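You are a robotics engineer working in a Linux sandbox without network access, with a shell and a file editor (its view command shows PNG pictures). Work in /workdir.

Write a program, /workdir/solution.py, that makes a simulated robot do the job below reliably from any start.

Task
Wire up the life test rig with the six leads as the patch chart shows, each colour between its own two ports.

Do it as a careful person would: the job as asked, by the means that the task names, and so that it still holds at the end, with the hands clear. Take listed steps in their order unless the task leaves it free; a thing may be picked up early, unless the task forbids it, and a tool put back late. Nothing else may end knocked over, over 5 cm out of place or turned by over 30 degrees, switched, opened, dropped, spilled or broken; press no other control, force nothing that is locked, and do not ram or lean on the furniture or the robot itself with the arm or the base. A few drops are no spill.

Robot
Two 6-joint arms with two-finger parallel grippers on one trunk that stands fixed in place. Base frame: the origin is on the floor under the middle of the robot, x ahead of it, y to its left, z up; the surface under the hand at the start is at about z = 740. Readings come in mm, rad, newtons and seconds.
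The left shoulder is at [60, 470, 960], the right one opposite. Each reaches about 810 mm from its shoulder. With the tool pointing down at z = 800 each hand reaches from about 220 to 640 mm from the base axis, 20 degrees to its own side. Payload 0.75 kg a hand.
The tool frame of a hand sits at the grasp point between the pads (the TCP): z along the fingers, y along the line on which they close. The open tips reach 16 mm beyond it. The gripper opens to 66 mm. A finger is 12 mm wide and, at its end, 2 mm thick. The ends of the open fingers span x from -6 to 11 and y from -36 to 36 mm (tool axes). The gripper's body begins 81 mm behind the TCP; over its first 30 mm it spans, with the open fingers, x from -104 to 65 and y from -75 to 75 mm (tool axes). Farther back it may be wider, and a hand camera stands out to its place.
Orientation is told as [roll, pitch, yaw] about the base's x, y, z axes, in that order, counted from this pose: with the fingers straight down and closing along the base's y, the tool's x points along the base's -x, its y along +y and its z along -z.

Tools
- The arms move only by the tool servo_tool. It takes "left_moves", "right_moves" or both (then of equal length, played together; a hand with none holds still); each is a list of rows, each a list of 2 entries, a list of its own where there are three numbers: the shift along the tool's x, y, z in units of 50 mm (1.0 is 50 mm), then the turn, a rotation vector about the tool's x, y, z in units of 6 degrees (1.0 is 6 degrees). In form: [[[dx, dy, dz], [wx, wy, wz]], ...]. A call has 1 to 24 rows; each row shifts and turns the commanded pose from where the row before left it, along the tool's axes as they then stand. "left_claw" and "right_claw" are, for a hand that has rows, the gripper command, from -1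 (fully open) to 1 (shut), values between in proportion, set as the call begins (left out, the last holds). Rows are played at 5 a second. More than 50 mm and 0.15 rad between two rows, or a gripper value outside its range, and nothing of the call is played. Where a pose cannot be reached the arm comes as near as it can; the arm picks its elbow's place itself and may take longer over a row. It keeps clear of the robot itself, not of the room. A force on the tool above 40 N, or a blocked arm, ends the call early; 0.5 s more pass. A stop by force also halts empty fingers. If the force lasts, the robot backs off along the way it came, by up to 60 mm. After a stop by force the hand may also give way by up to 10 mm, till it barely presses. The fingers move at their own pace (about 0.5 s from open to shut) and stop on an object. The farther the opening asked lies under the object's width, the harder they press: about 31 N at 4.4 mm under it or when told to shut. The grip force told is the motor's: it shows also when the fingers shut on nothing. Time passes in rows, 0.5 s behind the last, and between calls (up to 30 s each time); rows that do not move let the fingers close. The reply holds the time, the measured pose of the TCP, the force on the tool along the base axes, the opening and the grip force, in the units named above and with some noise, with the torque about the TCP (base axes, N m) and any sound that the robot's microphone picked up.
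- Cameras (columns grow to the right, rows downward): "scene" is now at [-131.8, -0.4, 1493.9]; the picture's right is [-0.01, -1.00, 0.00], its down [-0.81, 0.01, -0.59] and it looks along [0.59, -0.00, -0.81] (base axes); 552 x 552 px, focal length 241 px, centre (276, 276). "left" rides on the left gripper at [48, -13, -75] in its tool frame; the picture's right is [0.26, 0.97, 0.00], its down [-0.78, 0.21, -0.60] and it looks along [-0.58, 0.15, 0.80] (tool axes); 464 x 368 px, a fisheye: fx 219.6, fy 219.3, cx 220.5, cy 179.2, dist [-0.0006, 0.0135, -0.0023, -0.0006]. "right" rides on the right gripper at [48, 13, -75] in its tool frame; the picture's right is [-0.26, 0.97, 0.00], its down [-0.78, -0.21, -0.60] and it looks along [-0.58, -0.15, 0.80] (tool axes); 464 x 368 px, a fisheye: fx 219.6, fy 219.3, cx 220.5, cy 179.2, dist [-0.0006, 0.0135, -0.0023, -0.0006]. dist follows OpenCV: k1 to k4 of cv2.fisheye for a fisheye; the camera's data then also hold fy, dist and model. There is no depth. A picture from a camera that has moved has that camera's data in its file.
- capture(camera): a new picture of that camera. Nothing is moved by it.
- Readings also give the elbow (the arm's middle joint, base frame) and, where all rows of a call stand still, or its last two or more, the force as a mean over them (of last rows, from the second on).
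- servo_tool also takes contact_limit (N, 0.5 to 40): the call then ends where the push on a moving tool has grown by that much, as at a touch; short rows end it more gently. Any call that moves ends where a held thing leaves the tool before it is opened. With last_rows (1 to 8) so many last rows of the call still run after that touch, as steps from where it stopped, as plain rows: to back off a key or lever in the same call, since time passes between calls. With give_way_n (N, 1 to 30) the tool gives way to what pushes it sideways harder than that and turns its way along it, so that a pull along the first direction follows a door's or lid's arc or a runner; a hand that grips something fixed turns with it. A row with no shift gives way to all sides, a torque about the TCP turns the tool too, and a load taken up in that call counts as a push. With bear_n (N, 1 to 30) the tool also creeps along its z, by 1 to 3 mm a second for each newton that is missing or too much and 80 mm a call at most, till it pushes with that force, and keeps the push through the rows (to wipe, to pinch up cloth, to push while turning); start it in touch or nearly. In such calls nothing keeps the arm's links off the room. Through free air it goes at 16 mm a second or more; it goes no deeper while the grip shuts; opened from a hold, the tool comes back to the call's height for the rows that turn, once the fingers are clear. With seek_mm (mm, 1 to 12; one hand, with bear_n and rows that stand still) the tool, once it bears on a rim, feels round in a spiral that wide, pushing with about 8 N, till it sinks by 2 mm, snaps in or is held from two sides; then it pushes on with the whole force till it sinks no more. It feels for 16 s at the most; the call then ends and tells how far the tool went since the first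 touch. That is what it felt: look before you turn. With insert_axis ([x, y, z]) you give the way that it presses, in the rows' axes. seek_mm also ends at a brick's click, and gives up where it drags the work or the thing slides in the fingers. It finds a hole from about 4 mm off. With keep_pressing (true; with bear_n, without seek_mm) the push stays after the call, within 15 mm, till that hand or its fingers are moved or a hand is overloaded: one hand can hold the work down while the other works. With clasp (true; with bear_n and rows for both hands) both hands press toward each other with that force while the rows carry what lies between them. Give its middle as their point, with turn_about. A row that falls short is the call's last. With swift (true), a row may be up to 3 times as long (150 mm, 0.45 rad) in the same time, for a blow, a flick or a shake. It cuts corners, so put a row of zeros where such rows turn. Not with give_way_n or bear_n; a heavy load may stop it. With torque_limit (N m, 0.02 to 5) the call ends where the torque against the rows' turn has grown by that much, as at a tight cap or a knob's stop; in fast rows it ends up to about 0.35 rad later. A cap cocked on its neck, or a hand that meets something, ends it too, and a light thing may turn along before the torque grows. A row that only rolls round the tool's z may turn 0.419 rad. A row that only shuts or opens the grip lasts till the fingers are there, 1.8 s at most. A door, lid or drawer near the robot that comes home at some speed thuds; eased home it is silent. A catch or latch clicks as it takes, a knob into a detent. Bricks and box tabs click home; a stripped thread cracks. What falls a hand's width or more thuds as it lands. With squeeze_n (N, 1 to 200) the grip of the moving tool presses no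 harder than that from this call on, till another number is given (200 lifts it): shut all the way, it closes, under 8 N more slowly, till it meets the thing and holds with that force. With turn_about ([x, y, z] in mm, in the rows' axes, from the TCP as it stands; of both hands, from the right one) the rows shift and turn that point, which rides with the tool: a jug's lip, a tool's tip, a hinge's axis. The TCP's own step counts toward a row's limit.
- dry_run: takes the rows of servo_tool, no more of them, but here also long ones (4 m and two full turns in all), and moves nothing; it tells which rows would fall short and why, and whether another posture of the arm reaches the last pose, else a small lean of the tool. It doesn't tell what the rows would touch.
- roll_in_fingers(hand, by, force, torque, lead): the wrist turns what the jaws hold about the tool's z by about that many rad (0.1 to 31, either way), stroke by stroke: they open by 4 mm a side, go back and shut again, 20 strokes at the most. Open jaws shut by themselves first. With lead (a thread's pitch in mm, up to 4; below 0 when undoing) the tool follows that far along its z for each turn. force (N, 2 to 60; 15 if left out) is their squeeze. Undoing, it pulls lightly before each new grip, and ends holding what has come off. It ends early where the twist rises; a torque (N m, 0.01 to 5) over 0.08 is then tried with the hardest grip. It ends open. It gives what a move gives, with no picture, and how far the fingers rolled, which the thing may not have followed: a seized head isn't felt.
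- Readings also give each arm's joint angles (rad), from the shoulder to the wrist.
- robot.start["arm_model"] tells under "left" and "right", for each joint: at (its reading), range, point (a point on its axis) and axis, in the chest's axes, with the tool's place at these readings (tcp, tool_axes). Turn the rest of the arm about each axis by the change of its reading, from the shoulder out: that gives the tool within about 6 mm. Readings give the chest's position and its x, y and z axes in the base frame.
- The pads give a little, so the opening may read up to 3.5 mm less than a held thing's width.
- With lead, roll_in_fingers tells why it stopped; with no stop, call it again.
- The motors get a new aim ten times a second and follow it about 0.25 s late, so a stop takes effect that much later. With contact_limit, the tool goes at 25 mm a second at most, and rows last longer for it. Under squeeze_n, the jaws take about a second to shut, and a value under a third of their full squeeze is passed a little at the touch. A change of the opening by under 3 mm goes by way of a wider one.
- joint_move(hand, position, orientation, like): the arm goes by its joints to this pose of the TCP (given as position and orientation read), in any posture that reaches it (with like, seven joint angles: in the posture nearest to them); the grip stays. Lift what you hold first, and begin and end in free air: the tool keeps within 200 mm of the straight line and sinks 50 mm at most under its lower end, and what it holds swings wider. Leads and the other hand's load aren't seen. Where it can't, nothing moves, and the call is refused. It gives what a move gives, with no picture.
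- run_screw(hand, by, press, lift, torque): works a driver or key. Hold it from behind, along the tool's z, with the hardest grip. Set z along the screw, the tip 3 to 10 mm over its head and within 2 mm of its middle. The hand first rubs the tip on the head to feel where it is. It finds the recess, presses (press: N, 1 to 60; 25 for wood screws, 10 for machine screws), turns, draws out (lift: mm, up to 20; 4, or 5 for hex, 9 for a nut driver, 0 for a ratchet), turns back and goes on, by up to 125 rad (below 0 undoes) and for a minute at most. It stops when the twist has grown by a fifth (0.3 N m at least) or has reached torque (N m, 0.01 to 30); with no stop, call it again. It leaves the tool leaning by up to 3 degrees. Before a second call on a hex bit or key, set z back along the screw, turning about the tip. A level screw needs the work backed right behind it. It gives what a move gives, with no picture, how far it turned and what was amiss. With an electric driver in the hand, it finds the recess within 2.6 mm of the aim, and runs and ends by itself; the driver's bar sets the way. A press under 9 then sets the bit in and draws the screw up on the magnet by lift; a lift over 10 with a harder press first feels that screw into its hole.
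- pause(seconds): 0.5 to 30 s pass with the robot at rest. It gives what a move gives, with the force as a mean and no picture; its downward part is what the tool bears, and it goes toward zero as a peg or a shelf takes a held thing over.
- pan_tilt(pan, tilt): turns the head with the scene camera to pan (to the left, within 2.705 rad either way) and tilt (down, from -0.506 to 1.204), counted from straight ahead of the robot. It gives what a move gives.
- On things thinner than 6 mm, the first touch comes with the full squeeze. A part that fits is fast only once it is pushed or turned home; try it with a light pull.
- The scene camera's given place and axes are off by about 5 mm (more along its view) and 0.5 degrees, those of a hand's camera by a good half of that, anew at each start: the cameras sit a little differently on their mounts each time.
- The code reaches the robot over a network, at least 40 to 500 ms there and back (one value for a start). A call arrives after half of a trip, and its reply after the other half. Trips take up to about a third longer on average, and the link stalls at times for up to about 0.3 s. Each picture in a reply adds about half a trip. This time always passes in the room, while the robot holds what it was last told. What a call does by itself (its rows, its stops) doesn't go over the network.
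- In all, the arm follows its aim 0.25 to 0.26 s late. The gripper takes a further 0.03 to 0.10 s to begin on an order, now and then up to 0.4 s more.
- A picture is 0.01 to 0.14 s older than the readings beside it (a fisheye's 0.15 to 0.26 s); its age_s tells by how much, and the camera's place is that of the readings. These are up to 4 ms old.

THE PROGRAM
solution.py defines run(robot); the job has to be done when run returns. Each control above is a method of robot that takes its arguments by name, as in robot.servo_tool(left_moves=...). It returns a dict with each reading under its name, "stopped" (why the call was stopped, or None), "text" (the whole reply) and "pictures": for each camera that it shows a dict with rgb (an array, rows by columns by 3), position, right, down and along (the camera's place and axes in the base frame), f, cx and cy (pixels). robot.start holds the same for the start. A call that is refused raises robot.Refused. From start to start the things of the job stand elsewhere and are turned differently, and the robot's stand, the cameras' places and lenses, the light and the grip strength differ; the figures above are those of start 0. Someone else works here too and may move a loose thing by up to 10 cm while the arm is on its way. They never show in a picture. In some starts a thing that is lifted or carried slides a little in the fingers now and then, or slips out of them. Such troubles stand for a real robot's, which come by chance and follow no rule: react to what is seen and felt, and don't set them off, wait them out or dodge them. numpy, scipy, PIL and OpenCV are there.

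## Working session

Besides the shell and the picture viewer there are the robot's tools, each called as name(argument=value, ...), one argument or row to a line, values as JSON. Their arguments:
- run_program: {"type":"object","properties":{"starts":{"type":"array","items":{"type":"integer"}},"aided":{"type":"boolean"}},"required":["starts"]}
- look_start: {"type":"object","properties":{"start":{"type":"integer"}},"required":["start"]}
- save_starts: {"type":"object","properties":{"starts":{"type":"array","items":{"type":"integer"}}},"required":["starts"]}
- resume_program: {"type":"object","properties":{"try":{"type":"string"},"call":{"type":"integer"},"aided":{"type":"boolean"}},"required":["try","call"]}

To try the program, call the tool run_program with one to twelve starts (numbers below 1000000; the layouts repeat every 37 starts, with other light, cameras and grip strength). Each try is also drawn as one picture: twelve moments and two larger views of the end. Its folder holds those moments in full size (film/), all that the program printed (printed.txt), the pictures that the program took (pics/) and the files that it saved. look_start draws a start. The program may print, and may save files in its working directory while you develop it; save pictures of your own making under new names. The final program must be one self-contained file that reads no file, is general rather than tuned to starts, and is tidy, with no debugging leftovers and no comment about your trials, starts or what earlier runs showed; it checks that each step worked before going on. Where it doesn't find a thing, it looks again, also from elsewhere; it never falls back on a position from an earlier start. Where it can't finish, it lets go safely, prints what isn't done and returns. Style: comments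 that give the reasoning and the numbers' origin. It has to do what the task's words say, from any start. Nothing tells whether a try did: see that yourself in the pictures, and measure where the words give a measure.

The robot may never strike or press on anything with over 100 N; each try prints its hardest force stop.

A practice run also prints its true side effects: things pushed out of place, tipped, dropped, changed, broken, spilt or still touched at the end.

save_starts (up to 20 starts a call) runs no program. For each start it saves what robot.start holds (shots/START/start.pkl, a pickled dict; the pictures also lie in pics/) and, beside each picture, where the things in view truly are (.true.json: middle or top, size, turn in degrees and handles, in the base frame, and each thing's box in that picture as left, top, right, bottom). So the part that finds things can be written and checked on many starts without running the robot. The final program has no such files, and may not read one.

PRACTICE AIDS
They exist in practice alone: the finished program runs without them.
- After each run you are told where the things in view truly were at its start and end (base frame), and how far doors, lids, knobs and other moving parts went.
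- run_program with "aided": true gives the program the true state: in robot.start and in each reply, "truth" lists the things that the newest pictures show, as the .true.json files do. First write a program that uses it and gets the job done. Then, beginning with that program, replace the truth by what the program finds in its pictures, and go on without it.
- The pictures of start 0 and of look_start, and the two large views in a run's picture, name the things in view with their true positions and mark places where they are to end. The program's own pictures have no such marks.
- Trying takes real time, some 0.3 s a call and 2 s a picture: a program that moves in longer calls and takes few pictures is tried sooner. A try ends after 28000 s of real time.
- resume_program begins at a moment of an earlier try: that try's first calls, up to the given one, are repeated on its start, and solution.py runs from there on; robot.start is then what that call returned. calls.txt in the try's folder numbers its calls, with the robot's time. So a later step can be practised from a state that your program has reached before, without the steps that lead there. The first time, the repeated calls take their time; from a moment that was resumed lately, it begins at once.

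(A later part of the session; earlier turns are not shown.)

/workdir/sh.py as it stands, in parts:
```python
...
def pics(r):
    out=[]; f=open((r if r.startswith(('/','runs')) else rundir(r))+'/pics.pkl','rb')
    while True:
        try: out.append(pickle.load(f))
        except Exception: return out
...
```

```bash
cd /workdir && sed -n 226,250p src/k_job.py; cat src/g_hand.py src/h_held.py
```

```text
        for _, plug, arm in sorted(options, key=lambda option: option[0]):
            # Beyond a cost of 1000 the cable would not come to lie on free ground.
            if least < 1000 or best and self.tried and arm not in (None, taker):
                break
            cost, grasp, laid = self.staging(plug, self.givers(plug), arm) if arm else (0, Grasp(taker), None)
            if cost < least:
                least, best = cost, (plug, grasp, laid)
        return best

    # ---- taking, carrying and laying ----

    def touch_down(self, grasp, plug, opening=None):
        """Lower the fingertips on to the bench, so that their height is certain, and stop pressing.
        Gives how far above the bench they stand."""
        arm = grasp.arm
        stopped = arm.move(grasp.joints(plug, 20), step=15, opening=opening) or arm.move(grasp.joints(plug, 6), step=9)
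        if not stopped and (arm.pose()[0] - grasp.pose(plug.place, plug.angle)[0])[2] < 10.5:
            # The farther the arm reaches, the softer it is and the deeper it has to aim.
            arm.move(grasp.joints(plug, -2 - norm((plug.place - arm.shoulder)[:2]) / 120), step=5)
        arm.play([arm.rest()])
        miss = arm.pose()[0] - grasp.pose(plug.place, plug.angle)[0]
        note("touch", miss @ rot_z(plug.angle))
        return miss[2]

    @staticmethod
# ---------------------------------------------------------------------------
# The hand, and what stands in its way.
# ---------------------------------------------------------------------------
FINGERTIP = 16.0  # beyond the TCP
# A lying plug is taken with the hand leaning back over its cable. At 37 degrees the bracket on
# the hand's back clears the bench then, and the camera clears the panels once the plug is upright.
TILT = rad(37)
LEAN = np.pi / 2 - TILT  # between such a plug and the fingers
JAWS = 27  # opening for a plug: 7 mm to spare a side, and the next plug lies 25 mm off
HOVER = 40  # from this height the hand takes its last look at a plug and comes straight down


@functools.lru_cache(None)
def hand_shape(sign, opening):
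    """The hand's convex parts in its own axes, and points spread over them.

    Fingers, camera, rail, motor and bracket, as measured in pictures of one hand by the other.
    """
    finger = np.r_[corners((-6, 7), (0, 2), (FINGERTIP,)), corners((-21, 21), (2, 24), (-32,)),
                   corners((-30, 30), (2, 29), (-62,)), corners((-22, 22), (4, 29), (-85,))] + [0, opening / 2, 0]
    parts = [finger, finger * [1, -1, 1], corners((42, 66), (13 * sign - 10, 13 * sign + 10), (-93, -73)),
             corners((-32, 30), (-77, 77), (-112, -79)), corners((-36, 30), (-36, 36), (-235, -112)),
             corners((-110, -32), (-26, 26), (-148, -96))]
    cloud = np.array([a + (b - a) * t for part in parts for a, b in itertools.combinations(part, 2) for t in np.linspace(0, 1, 7)])
    solids = [Solid(part) for part in parts]
    # Only points on the parts' edges matter, and one for each 8 mm of them.
    cloud = cloud[np.any([(np.abs(solid.heights(cloud)) < 0.01).sum(1) * (solid.gap(cloud) < 0.01) > 1 for solid in solids], axis=0)]
    return solids, np.concatenate([*parts, cloud[np.unique(np.round(cloud / 8), axis=0, return_index=True)[1]]])


class Fingers:
    """What a hand's own fingers hide from its camera."""

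    def __init__(self, arm):
        self.tcp, self.axes = arm.pose()
        self.parts = hand_shape(arm.sign, round(arm.reading("opening")))[0][:2]

    def hides(self, eye, points, margin):
        eye, points = (eye - self.tcp) @ self.axes, (points - self.tcp) @ self.axes
        return np.any([part.hides(eye, points, margin) for part in self.parts], axis=0)


class Socket:
    """A port, the colour that the chart gives it, and whether its plug is in."""

    def __init__(self, box, name):
        self.box, self.name, self.colour, self.filled = box, name, None, False

    def __str__(self):
        return f"{self.colour} lead in {self.box.name} {self.name}"

    @property
    def place(self):
        return self.box.port(self.name)

    def outline(self):
        """Points on a plug that stands here."""
        return self.place + np.r_[corners((-6.5, 0, 6.5), (-6.5, 0, 6.5), (15, BODY)), corners((-3, 3), (-3, 3), (BODY + 10,))]


class Bench:
    """The boxes, their sockets, the chart and the robot's own stand."""

    def __init__(self, boxes):
        self.boxes, self.chart, self.solids = boxes, None, []
        self.sockets = [Socket(box, name) for box in boxes for name in box.ports]

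    def rebuild(self):
        self.solids = [Solid(box.to_base(corners(*[(-d / 2, d / 2) for d in box.size[:2]], (-box.size[2], 0)))) for box in self.boxes]
        # The chart is placed by the head camera alone, so it is taken 15 mm nearer and wider.
        sheet = on_sheet(self.chart - [15, 0, 0], corners((-SHEET[0] / 2 - 15, SHEET[0] / 2 + 15), (0, SHEET[1] + 15), (0,))[:, :2])
        self.solids.append(Solid(np.r_[sheet, sheet * [1, 1, 0] + TABLE * UP]))
        # The robot's stand is 95 mm higher than the bench and ends 175 mm ahead of its middle.
        self.solids.append(Solid(corners((-300, 180), (-800, 800), (600, 838))))

    def audit(self, found):
        """Note the ports that these matches show empty. Beside a plug a port's ring correlates by 0.9 at the most."""
        for socket, (box, mark, _, correlation) in itertools.product(self.sockets, found):
            if socket.filled and box is socket.box and norm(mark - box.ports[socket.name]) < 3 and correlation > 0.95:
                note("AUDIT", str(socket), correlation)
                socket.filled = False

    def clearance(self, arm, tcp, axes, opening):
        """How far a hand in one or many poses stays from boxes, chart, stand and the plugs that are in."""
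        parts, cloud = hand_shape(arm.sign, opening)
        cloud = tcp[..., None, :] + cloud @ np.swapaxes(axes, -1, -2)
        points = [box.to_base(corners(*[(-d / 2, d / 2) for d in box.size[:2]], (0,))) for box in self.boxes]
        points = (np.concatenate(points + [s.outline() for s in self.sockets if s.filled]) - tcp[..., None, :]) @ axes
        return np.min([solid.gap(cloud).min(-1) for solid in self.solids] + [part.gap(points).min(-1) for part in parts], axis=0)


class Grasp:
    """A way to take a lying plug: the fingertips stand on the bench on either side of its middle. The camera
    is on the pin's side (turn 0) or the cable's (turn pi), and the hand leans away from the camera by `tilt`.
    Jaws that come down turned by `skew` open wider, and twist the plug into line as they close."""

    def __init__(self, arm, turn=0.0, tilt=TILT, skew=0.0):
        self.arm, self.turn, self.tilt, self.skew = arm, turn, tilt, skew
        self.axes, self.jaws = tool_axes(np.pi + turn + skew, tilt), JAWS + round(25 * abs(skew))
        self.for_plugging = (turn, tilt, skew) == (0, TILT, 0)

    def closed(self):
        return Grasp(self.arm, self.turn, self.tilt)

    def pose(self, place, angle, lift=0.0):
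        axes = np.stack([heading(angle), heading(angle + np.pi / 2), heading(angle) * 0 + UP], -1) @ self.axes
        # A leaning finger stands on its corner, 6 mm off its middle.
        return place - FINGERTIP * axes[..., 2] + (6 * abs(np.sin(self.tilt)) - THICK / 2 + lift) * UP, axes

    def joints(self, plug, lift):
        q, reached = self.arm.joints_for(*self.pose(plug.place, plug.angle, lift), spare=0)
        if not reached:
            raise Trouble("the plug lies out of reach")
        return q

    def possible(self, bench, places, angles, spare=SPARE, room=6):
        """For which of these lying plugs the arm reaches this grasp, with room for the hand on its way down."""
        poses = [self.pose(np.array(places), np.array(angles), lift) for lift in (0, HOVER)]
        (low, low_ok), (high, high_ok) = (self.arm.joints_for(*pose, spare) for pose in poses)
        fits = low_ok & high_ok & (norm(high - low, axis=1) < 1)
        for tcp, axes in poses:
            for part in np.array_split(np.flatnonzero(fits), fits.sum() // 200 + 1):
                fits[part] = bench.clearance(self.arm, tcp[part], axes[part], self.jaws) > room
        return fits

    def grip(self, plug, tcp, axes, on_edge=False):
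        """The grip that the hand gets on a plug if it closes in this pose."""
        # That the fingertips stand on the bench fixes the height better than the readings do. Plugs
        # seen seated in their ports show that they then sit 2.9 mm farther up the pads than drawn.
        height, along = self.pose(plug.place, plug.angle)[0][2] - 2.9 - 2 * on_edge, heading(plug.angle) @ axes
        return Grip((plug.tip - np.r_[tcp[:2], height]) @ axes * [1, 0, 1], np.arctan2(along[0], along[2]), on_edge)


def upright_posture(bench, arm, socket, grip=None):
    """The best joint angles for pushing a plug into a socket; None if there are none."""
    grasp, plug = Grasp(arm), Plug(None, np.zeros(3), 0.0, 1.0)
    grip, best = grip or grasp.grip(plug, *grasp.pose(plug.place, plug.angle)), (None, -np.inf)
    for yaw in np.arange(-1.2, 1.21, 0.08):
        axes = tool_axes(yaw, -np.arcsin(grip.upright[0]))
        q, reached = arm.joints_for(socket.place - axes @ grip.tip, axes)
        if reached:
            room = bench.clearance(arm, *arm.pose(arm.bring(q, grip.tip, socket.place - PIN * UP)), 20)
            # A bent elbow and a bent wrist are steadier; a straight wrist spins the forearm at the least change of pose.
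            merit = min(room, 7) / 2 + 4 * min(q[2], 1.1) + 4 * min(q[4], 0.6) - 0.3 * abs(q[3]) - 0.5 * abs(yaw - socket.box.pose[2])
            # The cables rise straight out of the plugs that are in, and should not be pressed.
            for stub in ((s.place + np.outer((60, 80, 100), UP) - arm.pose(q)[0]) @ axes for s in bench.sockets if s.filled):
                merit -= max(25 - min(part.gap(stub).min() for part in hand_shape(arm.sign, 20)[0]), 0) / 25
            if room > 2 and max(abs(q[3]), abs(q[5])) < 2.6 and merit > best[1]:
                best = (q, merit)
    return best[0]
def held_edges(near, on_edge):
    """Stretches of a held plug's outline, as seen from the side `near` of the fingers' middle plane.

    Points count along the plug from its tip, across it, and toward the camera; the body's edges are
    rounded by about 1 mm. Gives the points and a weight for each stretch. The tip's weigh most, and
    an edge that goes on beyond the tip counts against the fit.
    """
    edges = [((0, -0.7, 0), (0, 0.7, 0), 1.9)]
    for side in (-1, 1):
        for s, across, weight in ((-14.5, (2, 5), 1.5), (-43.7, (4, 5.3), 0.5)):
            edges.append((*[(s, side * t, 8.3 - t if on_edge else 6) for t in across], weight))
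        rim = (8.1 * side, 0) if on_edge else (6.1 * side, -5 * side * near)
        edges += [((a, *rim), (b, *rim), 0.5) for a, b in ((-16, -22), (-24, -32), (-35, -42))]
        edges += [((a, 1.7 * side, 0), (b, 1.7 * side, 0), weight) for a, b, weight in ((-2, -5.5, 1), (-5.5, -9, 1), (1.5, 4, -0.6))]
        edges += [((-1.6, 1.6 * side, 0), (-0.2, 0.7 * side, 0), 1.3), ((-46, 3.3 * side, 0), (-53, 2.6 * side, 0), 0.3)]
    return np.array([np.linspace(a, b, 5) for a, b, _ in edges]), np.array([edge[2] for edge in edges])


class Grip:
    """A plug in the fingers: its pin's tip in the tool's axes, and its angle to the tool's z."""

    def __init__(self, tip, lean, on_edge=False):
        self.tip, self.lean, self.on_edge = np.array(tip, float), lean, on_edge
        self.view, self.slopes = None, []

    @property
    def upright(self):
        """The line of the tool that is to point straight down: the plug's, as far as the camera clears the panel."""
        return self.frame(min(self.lean, LEAN + 0.03))[0]

    @staticmethod
    def frame(lean):
        return np.array([rot_y(lean)[:, 2], [0, 1, 0], rot_y(lean)[:, 0]])

    def take(self, view, tcp, axes):
        """Keep a picture. The camera rides on the hand, so all pictures show the plug at one place,
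        each before another background."""
        self.view = View(view.picture, (view.position - tcp) @ axes, axes.T @ view.axes)
        light = cv2.GaussianBlur(20 * np.sqrt(view.rgb.astype(np.float32) + 4), (0, 0), 0.7)
        self.slopes = [[cv2.Sobel(light, cv2.CV_32F, 1 - k, k) / 8 for k in (0, 1)], *self.slopes[:2]]

    def measure(self, slack, pivot, hinge):
        """Fit the outline to the pictures. The plug may lie off by `slack` along and across itself, and be
        pivoted by up to `pivot` about the point `hinge` mm behind its tip."""
        ways = self.frame(self.lean)[:2]
        points, weights = held_edges(np.sign((self.view.position - self.tip)[1]), self.on_edge)
        step, pivots = 0.3 if slack[0] > 3 else 0.2, np.arange(-pivot, pivot + 0.01, 0.03)
        # A kinked cable can hold a lying plug's tail up, but hardly its pin.
        pivots = pivots[(self.lean + pivots > LEAN - 0.46) & (self.lean + pivots < LEAN + 0.16)]
        shifts = level_grid((0, 0), step * np.round(np.add(slack, step) / step), 0, step)[..., :2]
        tips = [self.tip + hinge * (self.frame(self.lean + turn) - self.frame(self.lean))[0] for turn in pivots]
        scores = np.zeros((len(pivots), *shifts.shape[:2]))
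        ages = 0.6 ** np.arange(len(self.slopes))
        for score, tip, turn in zip(scores, tips, pivots):
            outline = tip + points @ self.frame(self.lean + turn)
            lines = unit(self.view.pixels(outline[:, -1]) - self.view.pixels(outline[:, 0]))
            pixels = self.view.pixels(outline.reshape(-1, 3) + shifts.reshape(-1, 1, 2) @ ways).astype(np.float32)
            for slopes, share in zip(self.slopes, ages / ages.sum()):
                # Slopes are averaged with their signs, so that print behind the plug cancels out.
                right, down = (cv2.remap(slope, pixels, None, cv2.INTER_LINEAR).reshape(-1, *points.shape).mean(2) for slope in slopes)
                contrast = np.sqrt(norm(right * lines[:, 1:] - down * lines[:, :1], axis=2) + 1) @ weights / weights.sum()
                score += share * contrast.reshape(score.shape)
        likely = scores * (1 - 0.04 * np.sum((shifts / slack) ** 2, -1) - 0.04 * (pivots[:, None, None] / (pivot + 0.01)) ** 2)
        inner = likely[:, 1:-1, 1:-1]
        k, y, x = np.add(np.unravel_index(inner.argmax(), inner.shape), (0, 1, 1))
        self.tip = tips[k] + (shifts[0, 0] - step * peak_of(scores[k], y, x)[::-1]) @ ways
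        self.lean += pivots[k]
        return float(scores[k, y, x])
```

```bash
cd /workdir && cat src/i_cell.py; cat src/e_plug.py
```

```text
# ---------------------------------------------------------------------------
# Moving about, and getting to know the bench.
# ---------------------------------------------------------------------------
CRUISE = TABLE + 195  # the fingers pass over the arches of the leads that are in
HEAD_POSES = [(0.0, 0.94), (0.1, 1.04), (-0.1, 0.84), (-0.2, 1.0), (0.2, 0.88)]  # pan and tilt; the first shows the whole bench


class Cell:
    """The robot at its bench. One arm works at a time while the other is parked."""

    def __init__(self, link, boxes):
        self.link, self.bench = link, Bench(boxes)
        self.arms = [Arm(link, "left"), Arm(link, "right")]
        self.parked = set()
        self.head_shift = np.zeros(6)  # what the head camera's given pose is off by
        self.front = None  # x of the bench's front edge
        self.held = None  # the grasp in which a plug is held
        self.jolted = False  # whether something has happened that may have shifted a box

    def park_pose(self, arm):
        # Above and beside the leads: out of the other arm's way and out of the head camera's view.
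        return arm.joints_for(np.array([290.0, -500.0 * arm.sign, 1020.0]), tool_axes(0))[0]

    def park(self, arm):
        if arm not in self.parked:
            self.travel(arm, self.park_pose(arm))
            self.parked.add(arm)

    def raised(self, arm, q):
        tcp, axes = arm.pose(q)
        if tcp[2] > CRUISE - 10:
            return q
        above = np.r_[tcp[:2], CRUISE]
        straight, reached = arm.joints_for(above, axes, spare=0)
        return straight if reached and norm(straight - q) < 0.9 else arm.bring(q, np.zeros(3), above)

    def routes(self, arm, goal, via):
        """Ways to a goal, the best first: straight if it is near, else up, across and down; by nearer
        and higher places if the chart or the stand is in the way."""
        (a, a_axes), (b, b_axes) = arm.pose(), arm.pose(goal)
        up, down = self.raised(arm, arm.q), self.raised(arm, goal)
        detours = [[np.r_[min(a[0], b[0]) - back, (a[1] + b[1]) / 2, max(CRUISE + 30, (a[2] + b[2]) / 2)]] for back in (0, 90)]
        if not via and norm((a - b)[:2]) < 90 and norm(goal - arm.q) < 1.2 and min(a[2], b[2]) < TABLE + 80:
            yield [goal]
        for places in [via] * bool(via) + [[]] + detours:
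            between = [arm.passing(q, place) for q, place in zip(np.linspace(up, down, len(places) + 2)[1:], places)]
            route = [arm.q, up, *[q for q in between if q is not None], down, goal]
            yield [q for before, q in zip(route, route[1:]) if q is not before] or [goal]

    def room(self, arm, route, opening):
        """The least clearance of the hand on a route from where it stands."""
        way = [arm.q] + [q for a, b in zip([arm.q, *route], route) for q in arm.way(a, b, 45)]
        return self.bench.clearance(arm, *map(np.array, zip(*map(arm.pose, way))), opening).min()

    def travel(self, arm, goal, opening=None, via=()):
        for other in self.arms:
            if other is not arm:
                self.park(other)
        self.parked.discard(arm)
        width = int(max(arm.reading("opening"), opening or 0) / 4 + 1) * 4
        if arm.adrift:
            note("adrift")
            arm.move(self.raised(arm, arm.q))
            arm.jump(arm.q)
        for dodge in ([-70, 0, 5], [-30, -70 * arm.sign, 5], [-30, 70 * arm.sign, 5], None):
            start, best = arm.q, (-np.inf, None)
            enough = min(25, *[self.bench.clearance(arm, *arm.pose(q), width) - 3 for q in (start, goal)])
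            for route in self.routes(arm, goal, list(via)):
                best = max(best, (self.room(arm, route, width), route), key=lambda option: option[0])
                if best[0] >= enough:
                    break
            if best[0] < min(enough, 0):
                raise Trouble("no free way for the hand")
            stopped = arm.move(*best[1], step=32 if self.held else 44, opening=opening)
            if self.held and arm.reading("opening") < 8:
                raise Trouble("the plug slipped out of the fingers")
            if not stopped:
                # Friction and sag keep a joint within 0.05 rad of its aim.
                arm.adrift |= np.abs(arm.aim - arm.q - LEAD.mean(0)).max() > 0.06
                return
            note("travel stopped", stopped)
            # Most likely a cable has caught. Pulling on would drag a box, so go back, and slip out on the level.
            self.jolted = True
            passed = np.argmin([norm(arm.pose(q)[0] - arm.pose()[0]) for q in best[1]])
            arm.move(*best[1][:passed][::-1], start)
            if self.held or dodge is None:
                break
            tcp, axes = arm.pose()
            aside = arm.passing(arm.q, tcp + rot_z(bearing(tcp - arm.shoulder)) @ dodge)
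            if aside is not None and self.room(arm, [aside], width) > min(enough, 2):
                arm.move(aside, step=15)
        raise Trouble(stopped)

    def vantage(self, arm, target, distance, pitches, turns):
        """Joint angles from which the hand camera sees a place past its own fingers; None if there are none."""
        camera, sight = np.array([48, 13 * arm.sign, -75]), unit(np.array([-0.2, 0, 1]))
        for pitch, turn in itertools.product(pitches, turns):
            axes = tool_axes(bearing(target - arm.shoulder) - arm.sign * rad(turn), rad(pitch))
            tcp = target - axes @ (camera + distance * sight)
            q, reached = arm.joints_for(tcp, axes)
            if reached and self.bench.clearance(arm, tcp, axes, 68) > 25:
                return q
        return None

    def head_picture(self):
        return View(self.link.capture("scene")).moved(self.head_shift)

    def head_view(self):
        for arm in self.arms:
            self.park(arm)
        return self.head_picture()

    def overview(self):
        """A picture of the bench by the head camera. The boxes are measured anew if one has moved."""
        view = self.head_view()
        for box in self.bench.boxes:
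            score, pose = spot_box(view, box, box.pose, (25, 25, 0.09))
            # A panel under its leads correlates by 0.4 to 0.6, and another box's panel nearly as well.
            if score < 0.5:
                better, place = spot_box(view, box, box.pose, (150, 150, 0.51))
                note("wide", box.name, score, better, place - box.pose)
                if better > max(score + 0.1, 0.45) and all(other.distance(place) > 30 for other in self.bench.boxes if other is not box):
                    score, pose = better, place
            # From here it is placed to 3 mm and 0.04 rad.
            if score > 0.4 and (norm(pose[:2] - box.pose[:2]) > 7 or abs(pose[2] - box.pose[2]) > 0.07):
                note("MOVED", box.name, score, pose - box.pose)
                box.pose, self.jolted = pose, True
        if self.jolted:
            self.bench.rebuild()
            self.survey()
            view = self.head_view()
        return view

    def survey(self):
        """Place the boxes and both arms to a millimetre, from eight close looks."""
        bench, self.jolted = self.bench, False
        survey, (front, *rear) = Survey(bench.boxes, self.arms), sorted(bench.boxes, key=lambda box: box.pose[0])
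        # The hand keeps above the arches of the leads.
        distance = 240 if any(socket.filled for socket in bench.sockets) else 200
        for arm in self.arms:
            near, far = sorted(rear, key=lambda box: arm.sign * box.pose[1])
            middles = [box.to_base(np.zeros(3)) for box in (front, near, far)]
            for target, pitches, turns in ((middles[0], (10, 0, -10, -20, -30), (45, 30)), (middles[1], (-10, -20, -30), (-10, 0)),
                                           ((middles[1] + middles[2]) / 2, (-45, -55), (25, 35, 15)), (middles[0], (-45, -55), (-25, -35, 0, 25))):
                q = self.vantage(arm, target, distance, pitches, turns)
                if q is not None:
                    self.travel(arm, q, opening=66)
                    tag("survey")
                    located = locate(arm.look(), bench.boxes, 8, 0.08)
                    note("survey", located and len(located[1]))
                    if located:
                        survey.add(arm, *located)
                        survey.fit(5)
                        bench.audit(located[1])
        if len({sight[0] for sight in survey.sights}) < len(self.arms):
            raise Trouble("the hands do not see the boxes")
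        survey.fit()
        shift = np.mean([box.pose for box in bench.boxes] - survey.first, axis=0)[:2]
        self.head_shift[:2] += shift
        bench.chart[:2] += shift
        bench.rebuild()
        note("boxes", [box.pose for box in bench.boxes], "shift", self.head_shift[:2], [arm.error for arm in self.arms])

    def turn_head(self, pan, tilt):
        self.link.call("pan_tilt", pan=pan, tilt=tilt)
        self.link.call("pause", seconds=0.5)
        return self.head_view()

    def prepare(self):
        """Find the boxes and read the chart. Its letters are 4 pixels high, so the evidence of several
        poses of the head is added up till the reading is clear."""
        bench, missing, evidence = self.bench, list(self.bench.boxes), (0, 0)
        for arm in self.arms:
            arm.jump(self.park_pose(arm))
            self.parked.add(arm)
        for pose in HEAD_POSES:
            view = self.turn_head(*pose)
            # A bare panel correlates by 0.75 or more, the chart by 0.45.
            for box in list(missing):
                score, box.pose = spot_box(view, box)
                note(box.name, score, box.pose)
                if score > 0.6:
                    missing.remove(box)
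            front, *rear = sorted(bench.boxes, key=lambda box: box.pose[0])
            score, chart = spot_chart(view, np.mean([box.pose for box in rear], axis=0))
            if score > 0.35 and not missing:
                bench.chart = chart if bench.chart is None else bench.chart
                evidence = [a + b for a, b in zip(evidence, chart_evidence(view, chart, bench.boxes))]
                (bar_rows, bar_lead), (port_rows, port_lead) = map(best_match, evidence)
                note("chart", score, chart, bar_lead, port_lead, port_rows)
                if min(bar_lead, port_lead) > 0.25:
                    break
        if bench.chart is None:
            raise Trouble("the boxes and the chart are not to be seen")
        colours = dict(zip(bar_rows, BARS))
        for socket, row in zip(bench.sockets, port_rows):
            socket.colour = colours[row]
        self.front = front_edge(self.turn_head(*HEAD_POSES[0]), front.pose[0] - 75)
        note("front", self.front)
        bench.rebuild()
        self.survey()
# ---------------------------------------------------------------------------
# Plugs lying about. Measured in close pictures: a pin of 14 x 4 mm, a body of
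# 30 x 13 x 13 mm and a tail of 10 mm, on a cable 4 mm thick.
# ---------------------------------------------------------------------------
PIN, BODY, THICK = 14.0, 30.0, 13.0
# log(red / green) and log(blue / green) of each plastic against the mat. Shade leaves them alone.
HUES = {"red": (1.1, 0.0), "yellow": (0.3, -0.95), "blue": (-0.45, 0.75), "green": (-0.65, -0.3), "grey": (0.13, 0.08)}


class Plug:
    """A plug lying flat: the middle of its body and the direction of its pin."""

    def __init__(self, colour, place, angle, score):
        self.colour, self.place, self.angle, self.score = colour, np.array(place, float), angle, score

    @property
    def tip(self):
        return self.shifted(BODY / 2 + PIN, 0).place

    def shifted(self, ahead, left):
        return Plug(self.colour, self.place + rot_z(self.angle) @ [ahead, left, 0], self.angle, self.score)


def colour_evidence(rgb, seen, step, pixel):
    """For each lead's colour, a map of how much a level view looks like it (0 to 1)."""
    light = np.log(cv2.GaussianBlur(rgb, (0, 0), 0.6) + 6)
    hue = light[..., [0, 2]] - light[..., 1:2]
    hue -= np.median(hue[seen], axis=0)
    maps = {}
    for colour, direction in HUES.items():
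        size, (u, v) = norm(direction), unit(np.array(direction))
        maps[colour] = np.clip((hue @ [u, v] - 1.2 * np.abs(hue @ [-v, u]) - min(0.04, 0.12 * size)) / (0.85 * size), 0, 1)
    # White and black share the hue of grey, and are lighter and no lighter than the mat round them.
    plain = maps.pop("grey") * np.clip(1.3 - 3 * np.max(list(maps.values()), axis=0), 0, 1)
    grey = light.mean(2)
    grey = np.where(seen, grey, np.median(grey[seen]))
    grey = (grey - cv2.medianBlur((grey * 45).astype(np.uint8), 2 * int(22 / step) + 1) / 45).astype(np.float32)
    maps["white"] = np.clip((grey - 0.05) / 0.7, 0, 1) * np.minimum(2 * plain, 1)
    # The cameras' sharpening draws a dark line, two pixels wide, round light things.
    halo = cv2.dilate(cv2.GaussianBlur(grey, (0, 0), 2.5 / step), np.ones([2 * int(2.5 * pixel / step) + 1] * 2))
    maps["black"] = plain * np.clip(0.6 - 3 * grey, 0, 1) * np.clip(2.2 - 3 * halo, 0, 1)
    return {colour: (m * seen).astype(np.float32) for colour, m in maps.items()}


def plug_pattern(angle, step, blur, colour):
    """Maps centred on a plug's body: its shape, the part that counts, and the room before its pin."""
    own = level_grid((0, 0), [step * (44 // step)] * 2, 0, step / 2) @ rot_z(angle)
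    s, t = own[..., 0], np.abs(own[..., 1])
    behind = -s - BODY / 2
    shape = (np.abs(s) < BODY / 2) & (t < THICK / 2 + 0.5) | (behind > 0) & (t < np.maximum(4 - 0.15 * behind, 2))
    # The steel pin has the hue of the white and black plugs.
    shape = shape + {"white": 0.5, "black": 0.3}.get(colour, 0) * ((s > BODY / 2) & (s < BODY / 2 + PIN) & (t < 2))
    shape = cv2.GaussianBlur(shape.astype(np.float32), (0, 0), 2 * blur / step)
    maps = shape, (s > -40) & (s < 34) & (t < 13 + blur), (s > 28) & (s < 42) & (t < 5)
    return [m[::2, ::2].ravel().astype(np.float32) for m in maps]


class Ground:
    """A level patch of a picture, as a map of the leads' colours. `cover` hides parts of it."""

    def __init__(self, view, centre, half, cover):
        self.view, z = view, TABLE + THICK / 2
        self.pixel = norm(np.r_[centre[:2], z] - view.position) / view.focal[0]
        self.step = float(np.clip(0.7 * self.pixel, 1.0, 2.2))
        self.grid = level_grid(centre[:2], np.add(half, 44), z, self.step)
        self.seen = view.shows(view.pixels(self.grid), 2)
        coarse = self.grid[1::2, 1::2]
        # The camera's place is known to about 3 mm.
        hidden = np.any([solid.hides(view.position, coarse, 3.0) for solid in cover], axis=0).astype(np.uint8)
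        self.seen &= cv2.resize(hidden, self.seen.shape[::-1], interpolation=cv2.INTER_NEAREST) == 0
        self.seen[0, 0] = True
        self.evidence = colour_evidence(view.sample(view.rgb, self.grid).astype(np.float32), self.seen, self.step, self.pixel)

    def at(self, image, points):
        cells = (self.grid[0, 0, :2] - np.asarray(points)[..., :2]) / self.step
        return ndimage.map_coordinates(image, np.moveaxis(cells, -1, 0), order=1, mode="nearest")

    def clutter(self, points, blur, but=None):
        """How much of the ground round these points is covered by leads."""
        leads = np.max([m for colour, m in self.evidence.items() if colour != but], axis=0)
        return self.at(cv2.GaussianBlur(np.clip(2 * leads - 0.3, 0, 1), (0, 0), blur / self.step), points)

    def plugs(self, colour):
        """The plugs of a colour that lie here, the likeliest first."""
        evidence, step = self.evidence[colour], self.step
        angles = np.arange(0, 2 * np.pi, rad(10))
        shape, mask, room = np.stack([plug_pattern(a, step, 0.5 + 0.55 * self.pixel, colour) for a in angles], -1)
        edge = int(44 // step)
        windows = [np.lib.stride_tricks.sliding_window_view(m, [2 * edge + 1] * 2) for m in (evidence, self.seen.astype(np.float32))]
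        places = np.argwhere(cv2.GaussianBlur(evidence, (0, 0), 4 / step)[edge:-edge, edge:-edge] > 0.2)
        scores = np.zeros((len(angles), *evidence.shape), np.float32)
        for part in np.array_split(places, len(places) // 500 + 1):
            e, v = (w[part[:, 0], part[:, 1]].reshape(len(part), len(mask)) for w in windows)
            # Correlation over the seen part only. A match counts less if it is faint, if it is half
            # hidden, or if it goes on beyond the pin, as a cable or a crack does.
            count, sum_e, sum_s = v @ mask + 1, e @ mask, v @ (shape * mask)
            together = e @ (shape * mask) - sum_e * sum_s / count
            spread_e = np.maximum(e ** 2 @ mask - sum_e ** 2 / count, 0) + 0.002 * count
            spread_s = np.maximum(v @ (shape ** 2 * mask) - sum_s ** 2 / count, 1)
            strength = np.maximum(together / spread_s, 1e-3)
            shown = np.minimum(sum_s / (shape * mask).sum(0), count / mask.sum(0) + 0.2)
            goes_on = e @ room / (v @ room + 1) / strength
            scores[:, part[:, 0] + edge, part[:, 1] + edge] = (
                together / np.sqrt(spread_e * spread_s) * np.minimum(strength / 0.45, 1) ** 0.5
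                * np.minimum(shown + 0.1, 1) * np.clip(1.05 - 0.6 * goes_on, 0.7, 1)).T
        best, found = scores.max(0), []
        for y, x in np.argwhere((best == cv2.dilate(best, np.ones([2 * int(9 / step) + 1] * 2))) & (best > 0.45)):
            k = scores[:, y, x].argmax()
            around = scores[np.arange(k - 1, k + 2) % len(angles), y - 1:y + 2, x - 1:x + 2].max(axis=(1, 2))
            angle = angles[k] + rad(10) * vertex(*around)
            place = self.grid[0, 0] - step * np.r_[peak_of(best, y, x)[::-1], 0]
            # A cable has a plug's colour and length, but leaves most of its width bare.
            body = place + corners(np.arange(-12, 13, 2), np.arange(-5, 6), (0,)) @ rot_z(angle).T
            filled = np.percentile(np.r_[self.at(evidence, body)[self.at(self.seen * 1.0, body) > 0.9], 0], 25)
            found.append(Plug(colour, place, wrap(angle), float(best[y, x] * min(0.65 + 1.2 * filled, 1))))
        found.sort(key=lambda plug: -plug.score)
        # A weaker match that overlaps a plug is that plug's tail or pin.
        return [p for i, p in enumerate(found) if not any(
            np.all(np.abs((p.place - o.place) @ rot_z(o.angle))[:2] < [32, 10]) for o in found[:i])]


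def front_edge(view, start):
    """Where the bench's dark rim, or the robot's stand before it, ends the ground in front of x = start."""
    grid = level_grid((start - 160, 0), (160, 250), TABLE, 4.0)
    rows = np.median(view.sample(view.grey(), grid), axis=1)
    dark = np.flatnonzero(rows[4:] < 0.72 * rows[:-4])
    return grid[dark[0] + 3 if len(dark) else 20, 0, 0]
```

```bash
cd /workdir && cat st_snap.py; cat tr.py; cat lg.py; cat x_shake.py; cat rep.py; ls
```

```text
import sys,glob,re,numpy as np
from sh import pics
# for every snap: the pushes round it and the plug's true height when last seen
for r in sys.argv[1:]:
  for d in sorted(glob.glob(f'runs/{int(r):03d}_*')):
    P=pics(d); L=open(d+'/log.txt').read().split('\n'); k=0
    for i,l in enumerate(L):
        m=re.match(r'    #(\d+) pic (\d+)',l)
        if m: k=int(m[2])
        if l.startswith('plan'): job=l.split()[1:6]
        if l.startswith('PECK 0 True'):
            c=[t for t in P[k]['truth'] if t['name']==job[0]+' plug' and t['centre'][2]>800 and t['tilt']<30]
            if not c: continue
            c=min(c,key=lambda t:np.linalg.norm(np.subtract(t['centre'],P[k]['pose'][0]))); 
            later=[t for p in P[k+1:] for t in p['truth'] or [] if t['name']==c['name'] and t['tilt']<12 and t['centre'][2]<823 and np.linalg.norm(np.subtract(t['centre'],c['centre'])[:2])<22]
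            if not later: continue
            base=798 if job[3]=='sample' else 813
            j=i-1; seq=[]
            while not L[j].startswith('  entry'):
                if L[j].startswith('  push'):
                    w=L[j].replace('(','').replace(')','').split(); F=re.search(r'F \(([^)]*)\)',L[j-1])[1].split()
                    seq.append(f"{float(w[1]):.0f}:{-float(w[4]):.1f}"+('*' if 'snap' in L[j-1] else '')+f"[{float(w[2]):.1f},{float(w[3]):.1f}]")
                if 'eased' in L[j]: seq.append('E')
                j-=1
            after=[x for x in L[i+1:i+4] if 'heard' in x or 'STOP' in x]
            print(r,d[-3:],job[0][:3],job[3][0]+job[4],'z',int(later[0]['centre'][2]-base),int(later[-1]['centre'][2]-base),'t',later[-1]['tilt'],'tilt0',c['tilt'],' '.join(seq[::-1][-4:]),['STOP' if 'STOP' in a else a[-22:] for a in after] or '')
# tr.py RUN_START colour [from to]: truth of a lead's things, picture by picture
import sys
from sh import pics
P=pics(sys.argv[1]); last=None; a,b=map(int,sys.argv[3:5]) if len(sys.argv)>3 else (0,999)
for i,p in enumerate(P):
    if not a<=i<=b or not p['truth']: continue
    t=[(x['name'].split()[1][0],[round(v) for v in (x['centre'])]) for x in p['truth'] if sys.argv[2] in x['name']]
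    if t and t!=last: print(i,p['cam'][0],p['tag'],p.get('job'),t); last=t
import sys,glob,re
# lg.py RUN_START from to [all]: log lines between call numbers
r,s=sys.argv[1].split('_'); a,b=int(sys.argv[2]),int(sys.argv[3]); n=0
for l in open(f'/workdir/runs/{int(r):03d}_start{s}/log.txt'):
    m=re.match(r'    #(\d+)',l)
    if m: n=int(m[1])
    if a<=n<=b and (len(sys.argv)>4 or ' n=' not in l or 'STOP' in l or 'heard' in l): print(l.rstrip()[:200])
from dev import *
import dev,zlib
def todo(job):
    link=job.cell.link
    v=zlib.crc32(link.robot.start['pictures']['scene']['rgb'].tobytes())
    colour,which=(('yellow',0),('yellow',0),('red',0),('red',1))[v%4]; order=(v>>3)%3
    dev.JERK=((-110,-220,-330,-330,-190,-50,90),(-95,-190,-190,-50,90),(-90,-170,-250,-250,-250,-110,30,170,60))[order]
    note('VARIANT',colour,which,order)
    plugs,ground=next(job.search(colour,None))
    plugs=sorted(plugs[:2],key=lambda p:p.place[1]); plug=plugs[which%len(plugs)]
    giv=job.givers(plug); grasp=min(giv,key=giv.get); arm=grasp.arm
    note('plan',colour+' lead in x y',arm.side,plug.place[:2],plug.angle,grasp.tilt,None)
    job.pick(grasp,plug,ground)
    job.paying_out(colour,plug.place,np.array([330,480,746.]),np.array([300,100,746.]),arm.q)
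import sys,glob,re
for d in sorted(glob.glob(f'/workdir/runs/{int(sys.argv[1]):03d}_*'),key=lambda s:int(s.split('start')[-1])):
    if len(sys.argv)>2 and d.split('start')[-1] not in sys.argv[2:]: continue
    out=d.split('start')[-1]+':'; n=''
    for l in open(d+'/log.txt'):
        w=l.split()
        if l.startswith('    #'): n=w[0]
        if l.startswith('plan'): out+=f' |{n} {w[1][:3]} {w[4][0]}{w[5][:3]} '+w[6][0].upper()+('' if l.strip().endswith('None') else 'stage')
        elif l.startswith('TROUBLE'): out+=f' !!{n} '+l[8:48].strip()+'!!'
        elif l.startswith(('CRASH','END','NOTE','CAP','SHAKE','AUDIT','FAST','RIDER','MOVED')) or re.match(r'\w*Error',l): out+=' '+l.strip()[:70]
        elif l.startswith('FEEL'): out+=f' f{float(w[1]):.0f}'
        elif l.startswith('lay '): out+=' lay'
        elif l.startswith('standing'): out+=f'({float(w[1]):.0f})'
        elif l.startswith('PECK'): out+=f' ok' if w[2]=='True' else f' x{float(w[3]):.0f}'
        elif 'swept' in l: out+=' sw'
        elif 'STOP' in l: out+=' STOP'+w[0]
    print(out)
__pycache__
ba.pkl
ba.py
ba2.py
boxes.pkl
crop.py
dep.pkl
dev.py
dups.py
episodes.pkl
errm.py
exp_pick.py
fake.py
fits.pkl
full0.pkl
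full1.pkl
head0.pkl
head1.pkl
held.pkl
ins.pkl
kin.py
layouts.pkl
lean0.pkl
lean1.pkl
lg.py
lib0.py
mk0.py
mk1.py
mk3.py
mkins.py
o1.txt
o2.txt
old
pics
pk.py
pk2.py
rep.py
runs
sh.py
sheet.py
shots
solution.py
src
src_028
src_031
src_032
src_034
src_035
st_drift.py
st_grip.py
st_land.py
st_lat.py
st_lay.py
st_peck.py
st_pk.py
st_proud.py
st_proud2.py
st_snap.py
st_snap2.py
st_stand.py
st_teth.py
start0
stiff.py
stiff2.py
t_aud.py
t_blk.py
t_box.py
t_chart0.py
t_chart1.py
t_chart2.py
t_col.py
t_cov.py
t_feas.py
t_feas2.py
t_feel.py
t_feel2.py
t_fin.py
t_fit.py
t_front.py
t_full.py
t_full2.py
t_hand.py
t_head.py
t_held.py
t_held2.py
t_held3.py
t_init.py
t_lay.py
t_lead.py
t_lean.py
t_lean2.py
t_lean3.py
t_maps.py
t_pass.py
t_pin.py
t_pin2.py
t_plug.py
t_prep.py
t_raw.py
t_reach.py
t_reach2.py
t_relay.py
t_ring.py
t_seat.py
t_seat2.py
t_skew.py
t_smoke.py
t_smoke2.py
t_spot.py
t_stg.py
t_x.py
tpl0.pkl
tpl1.pkl
tpl2.pkl
tpl3.pkl
tpl4.pkl
tr.py
trk.pkl
trk.py
v
x_shake.py
zg.py
zo.py
zoom.py
zz.py
```

```bash
cd /workdir && python st_snap.py 35 | awk '{print}' | cut -c1-170 | awk '$6>=2 || $7>=2 || NR%4==0'; cat st_proud.py; ls runs | tail -14; ls runs/035_start58
```

```text
35 114 yel sA z 0 0 t 0 tilt0 0 6:9.2[-0.9,0.3] 9:13.9*[-0.7,0.1] 11:14.1[-0.5,0.2] 
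35 114 red sFEED z 0 0 t 0 tilt0 5 6:3.0[-0.7,-0.0] 9:8.6[-0.9,-0.1] 12:14.1*[-0.9,-0.1] 14:14.5[-0.6,-0.5] 
35 118 bla cCOM z 0 0 t 0 tilt0 2 6:0.9[0.5,0.3] 9:7.4[-0.9,0.3] 12:13.6*[-0.8,0.1] 14:13.8[-0.5,-0.1] ['STOP']
35 118 yel sA z 0 0 t 0 tilt0 1 6:2.4[-0.3,-0.1] 9:7.9[-0.3,-0.0] 12:13.7*[-0.3,0.1] 14:13.9[-0.1,0.3] 
35 118 red sFEED z 0 0 t 0 tilt0 4 6:1.9[-0.8,0.1] 9:7.8[-0.6,0.0] 12:13.7*[-0.7,0.2] 14:13.8[-0.5,0.0] 
35 122 yel c2 z 0 0 t 0 tilt0 3 6:7.6[-0.3,-0.2] 9:13.0*[-0.7,-0.0] 11:13.8[0.1,-0.0] 
35 122 red bPOS z 0 0 t 0 tilt0 5 6:2.4[-2.4,-0.2] 9:9.0[-2.7,-0.1] 12:14.3*[-2.6,-0.3] 14:14.5[-2.1,-1.0] 
35 122 gre bEARTH z 1 6 t 1 tilt0 2 6:6.0[-1.1,0.6] 9:11.0[-0.8,0.2] 12:13.6*[-0.7,0.0] 14:14.2[-0.3,0.1] 
35 151 bla bNEG z 0 0 t 0 tilt0 0 6:8.6[-0.3,0.2] 9:13.5*[-0.4,0.2] 11:13.9[-0.1,0.1] 
35 151 blu c3 z 3 3 t 1 tilt0 2 9:8.6[-0.7,0.5] 12:12.2[-0.3,0.3] 15:13.2*[0.1,0.5] 17:13.2[0.5,0.7] ['STOP']
35 151 gre bEARTH z 0 0 t 0 tilt0 1 6:6.1[-0.5,-0.0] 9:11.4[-0.3,0.1] 12:14.2*[-0.1,0.3] 14:14.4[0.1,0.5] 
35 t58 yel c2 z 0 0 t 0 tilt0 1 6:10.7[-0.6,0.1] 9:13.6*[-0.5,0.2] 11:13.7[-0.2,0.2] 
35 t58 blu c3 z 2 2 t 2 tilt0 3 9:12.0[-0.2,1.2] 12:12.4[-0.1,1.2] 15:12.9*[0.0,0.9] 17:13.1[0.0,0.7] 
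35 t58 red bPOS z 0 0 t 0 tilt0 4 6:8.3[0.1,0.3] 9:13.6*[-0.2,0.7] 11:13.8[-0.1,0.6] 
35 t59 bla bNEG z 0 0 t 0 tilt0 1 6:3.3[-0.3,0.1] 9:8.6[-0.3,0.4] 12:13.4*[-0.1,0.5] 14:13.6[0.3,0.5] 
35 t59 blu c3 z 0 0 t 1 tilt0 0 9:1.9[1.5,0.1] 12:10.2[0.5,-0.1] 15:14.7*[0.8,-0.2] 17:15.0[1.2,-0.4] 
35 t59 gre bEARTH z 0 0 t 0 tilt0 1 6:7.8[-0.4,-0.3] 9:13.2*[-0.7,-0.1] 11:13.3[-0.3,-0.2] 
35 t60 yel c2 z 1 0 t 0 tilt0 4 9:8.5[-0.3,0.6] 12:9.8[-0.5,0.4] 15:13.1*[-0.4,0.3] 17:13.3[-0.2,0.5] 
35 t60 red bPOS z 0 0 t 0 tilt0 5 6:6.7[-0.5,0.1] 9:11.5[-0.7,0.3] 12:13.7*[-0.3,-0.1] 14:14.0[-0.2,-0.3] 
35 t61 bla bNEG z 0 0 t 0 tilt0 3 6:8.4[-0.5,-0.0] 9:13.3*[-0.6,0.1] 11:13.6[-0.3,-0.0] 
35 t61 blu c3 z 3 4 t 0 tilt0 2 9:9.2[-0.9,0.4] 12:11.3[-0.7,0.6] 15:12.4*[-0.6,0.5] 17:12.2[-0.5,0.5] 
35 t61 gre sEARTH z 0 0 t 0 tilt0 1 6:1.5[0.6,-0.0] 9:8.9[-0.3,-0.0] 12:13.9*[-0.6,-0.0] 14:14.1[-0.1,-0.3] 
35 t74 whi c1 z 2 2 t 2 tilt0 6 9:9.5[-0.3,0.6] 12:11.4[-0.1,1.1] 15:12.7*[-0.2,1.3] 17:13.1[0.1,1.6] 
35 t74 blu c3 z 0 0 t 0 tilt0 2 6:3.3[0.4,0.6] 9:13.3*[-0.3,0.0] 11:13.9[-0.2,0.3] 
35 t74 gre bEARTH z 0 0 t 0 tilt0 1 6:13.4*[-0.6,0.2] 11:13.4[-0.2,0.4] 
35 t87 yel c2 z 0 0 t 0 tilt0 1 6:8.2[-0.2,-0.0] 9:13.8*[-0.3,0.2] 11:14.0[-0.2,-0.0] 
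35 t87 red bPOS z 2 3 t 2 tilt0 6 9:7.1[0.2,0.2] 12:11.4[0.9,-0.4] 15:12.5*[1.2,-0.6] 17:12.8[1.4,-0.9] ['STOP']
35 t89 bla bNEG z 0 0 t 1 tilt0 1 6:1.1[0.5,-0.4] 9:7.7[-0.5,0.2] 12:14.0*[0.5,0.1] 14:14.4[0.6,0.1] 
35 t89 yel sA z 0 0 t 0 tilt0 5 6:3.4[-0.3,-0.3] 9:9.1[-0.3,0.1] 12:13.5*[-0.5,-0.3] 14:13.7[-0.3,-0.0] 
35 t89 blu c3 z 2 3 t 2 tilt0 1 9:11.6[-1.4,0.3] 12:12.3[-1.1,1.0] 15:12.6*[-1.2,0.8] 17:13.0[-1.0,1.1] 
35 t89 gre sEARTH z 0 0 t 0 tilt0 5 6:3.4[-0.4,0.4] 9:8.3[-0.5,0.4] 12:13.7*[-0.4,0.1] 14:14.0[-0.1,-0.0] 
35 t92 yel sA z 0 0 t 0 tilt0 3 6:8.8[-0.1,0.4] 9:13.4*[-0.2,0.1] 11:13.7[0.1,0.3] ['STOP']
35 t92 red sFEED z 0 0 t 0 tilt0 0 6:7.0[-0.7,0.3] 9:13.7*[-0.7,0.3] 11:13.9[-0.5,0.1] 
35 t92 whi c1 z 0 0 t 2 tilt0 0 9:2.4[-1.4,-0.2] 12:8.6[-2.2,-0.6] 15:13.7*[-1.9,-0.4] 17:13.9[-1.6,-0.1] 
import sys,glob
from sh import pics
for d in sorted(glob.glob(f'runs/{int(sys.argv[1]):03d}_*')):
    P=pics(d); hist={}
    for i,p in enumerate(P):
        for t in p['truth'] or []:
            if 'plug' in t['name'] and t['tilt']<25 and 790<t['centre'][2]<825:
                k=(t['name'][:3],round(t['centre'][0]/25+.01),round(t['centre'][1]/25+.01)); hist.setdefault(k,[]).append((i,t['centre'][2],t['tilt']))
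    for k,h in hist.items():
        z=[x[1]-(813 if x[1]>806 else 798) for x in h]
        if len(h)>2 and max(z[-2:])>1.5: print(d[-3:],k,[(h[i][0],z[i],h[i][2]) for i in range(len(h)) if i==0 or z[i]!=z[i-1]],h[-1][0])
034_start817
034_start854
035_start114
035_start118
035_start122
035_start151
035_start58
035_start59
035_start60
035_start61
035_start74
035_start87
035_start89
035_start92
calls.txt
film
film.png
log.txt
pics
pics.pkl
printed.txt
solution.py
state127.pkl
state146.pkl
state177.pkl
state212.pkl
state231.pkl
state263.pkl
state291.pkl
state320.pkl
state347.pkl
state373.pkl
state38.pkl
state407.pkl
state427.pkl
state457.pkl
state484.pkl
state510.pkl
state554.pkl
state578.pkl
state612.pkl
state653.pkl
state66.pkl
state675.pkl
state704.pkl
state732.pkl
state759.pkl
state797.pkl
state92.pkl
```

```bash
cd /workdir && python - <<'E'
from sh import pics
P=pics('35_58')
import json
p=P[-1]
for t in p['truth']: print(t)
E
tail -30 runs/035_start58/printed.txt
```

```text
{'name': 'red lead', 'centre': [451.0, 72.0, 833.0], 'corners': [[530.0, 75.0, 857.0], [501.0, 125.0, 836.0], [339.0, 32.0, 827.0], [340.0, 31.0, 840.0]], 'top_z': 860.0}
{'name': 'red plug', 'centre': [339.0, 32.0, 798.0], 'size': [13.0, 13.0, 54.0], 'yaw': -176.0, 'tilt': 0, 'foot_top_z': [771.0, 825.0]}
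{'name': 'red plug', 'centre': [499.0, 52.0, 813.0], 'size': [13.0, 13.0, 54.0], 'yaw': -93.0, 'tilt': 0, 'foot_top_z': [786.0, 840.0]}
{'name': 'green lead', 'centre': [458.0, 121.0, 822.0], 'corners': [[533.0, 125.0, 844.0], [515.0, 178.0, 804.0], [334.0, 74.0, 823.0], [335.0, 74.0, 840.0]], 'top_z': 858.0}
{'name': 'green plug', 'centre': [334.0, 74.0, 798.0], 'size': [13.0, 13.0, 54.0], 'yaw': 95.0, 'tilt': 0, 'foot_top_z': [771.0, 825.0]}
{'name': 'green plug', 'centre': [496.0, 97.0, 813.0], 'size': [13.0, 13.0, 54.0], 'yaw': -95.0, 'tilt': 0, 'foot_top_z': [786.0, 840.0]}
{'name': 'black lead', 'centre': [549.0, -60.0, 812.0], 'corners': [[604.0, -70.0, 761.0], [502.0, 7.0, 838.0], [493.0, -68.0, 851.0], [578.0, -91.0, 754.0]], 'top_z': 860.0}
{'name': 'black plug', 'centre': [493.0, -67.0, 813.0], 'size': [13.0, 13.0, 54.0], 'yaw': 159.0, 'tilt': 0, 'foot_top_z': [786.0, 840.0]}
{'name': 'black plug', 'centre': [502.0, 7.0, 813.0], 'size': [13.0, 13.0, 54.0], 'yaw': -91.0, 'tilt': 0, 'foot_top_z': [786.0, 840.0]}
{'name': 'yellow lead', 'centre': [385.0, -112.0, 820.0], 'corners': [[493.0, -151.0, 851.0], [345.0, -11.0, 823.0], [343.0, -136.0, 785.0], [363.0, -175.0, 813.0]], 'top_z': 859.0}
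{'name': 'yellow plug', 'centre': [345.0, -11.0, 798.0], 'size': [13.0, 13.0, 54.0], 'yaw': 8.0, 'tilt': 0, 'foot_top_z': [771.0, 825.0]}
{'name': 'yellow plug', 'centre': [493.0, -151.0, 813.0], 'size': [13.0, 13.0, 54.0], 'yaw': -176.0, 'tilt': 0, 'foot_top_z': [786.0, 840.0]}
{'name': 'blue lead', 'centre': [447.0, -79.0, 834.0], 'corners': [[500.0, -167.0, 865.0], [399.0, -8.0, 830.0], [347.0, -49.0, 843.0], [491.0, -195.0, 857.0]], 'top_z': 866.0}
{'name': 'blue plug', 'centre': [492.0, -192.0, 815.0], 'size': [13.0, 13.0, 54.0], 'yaw': 0.0, 'tilt': 2, 'foot_top_z': [788.0, 842.0]}
{'name': 'blue plug', 'centre': [350.0, -54.0, 798.0], 'size': [13.0, 13.0, 54.0], 'yaw': 11.0, 'tilt': 0, 'foot_top_z': [771.0, 825.0]}
{'name': 'white lead', 'centre': [448.0, -152.0, 820.0], 'corners': [[512.0, -173.0, 812.0], [493.0, -109.0, 838.0], [356.0, -97.0, 823.0], [441.0, -218.0, 799.0]], 'top_z': 857.0}
filled 12
```

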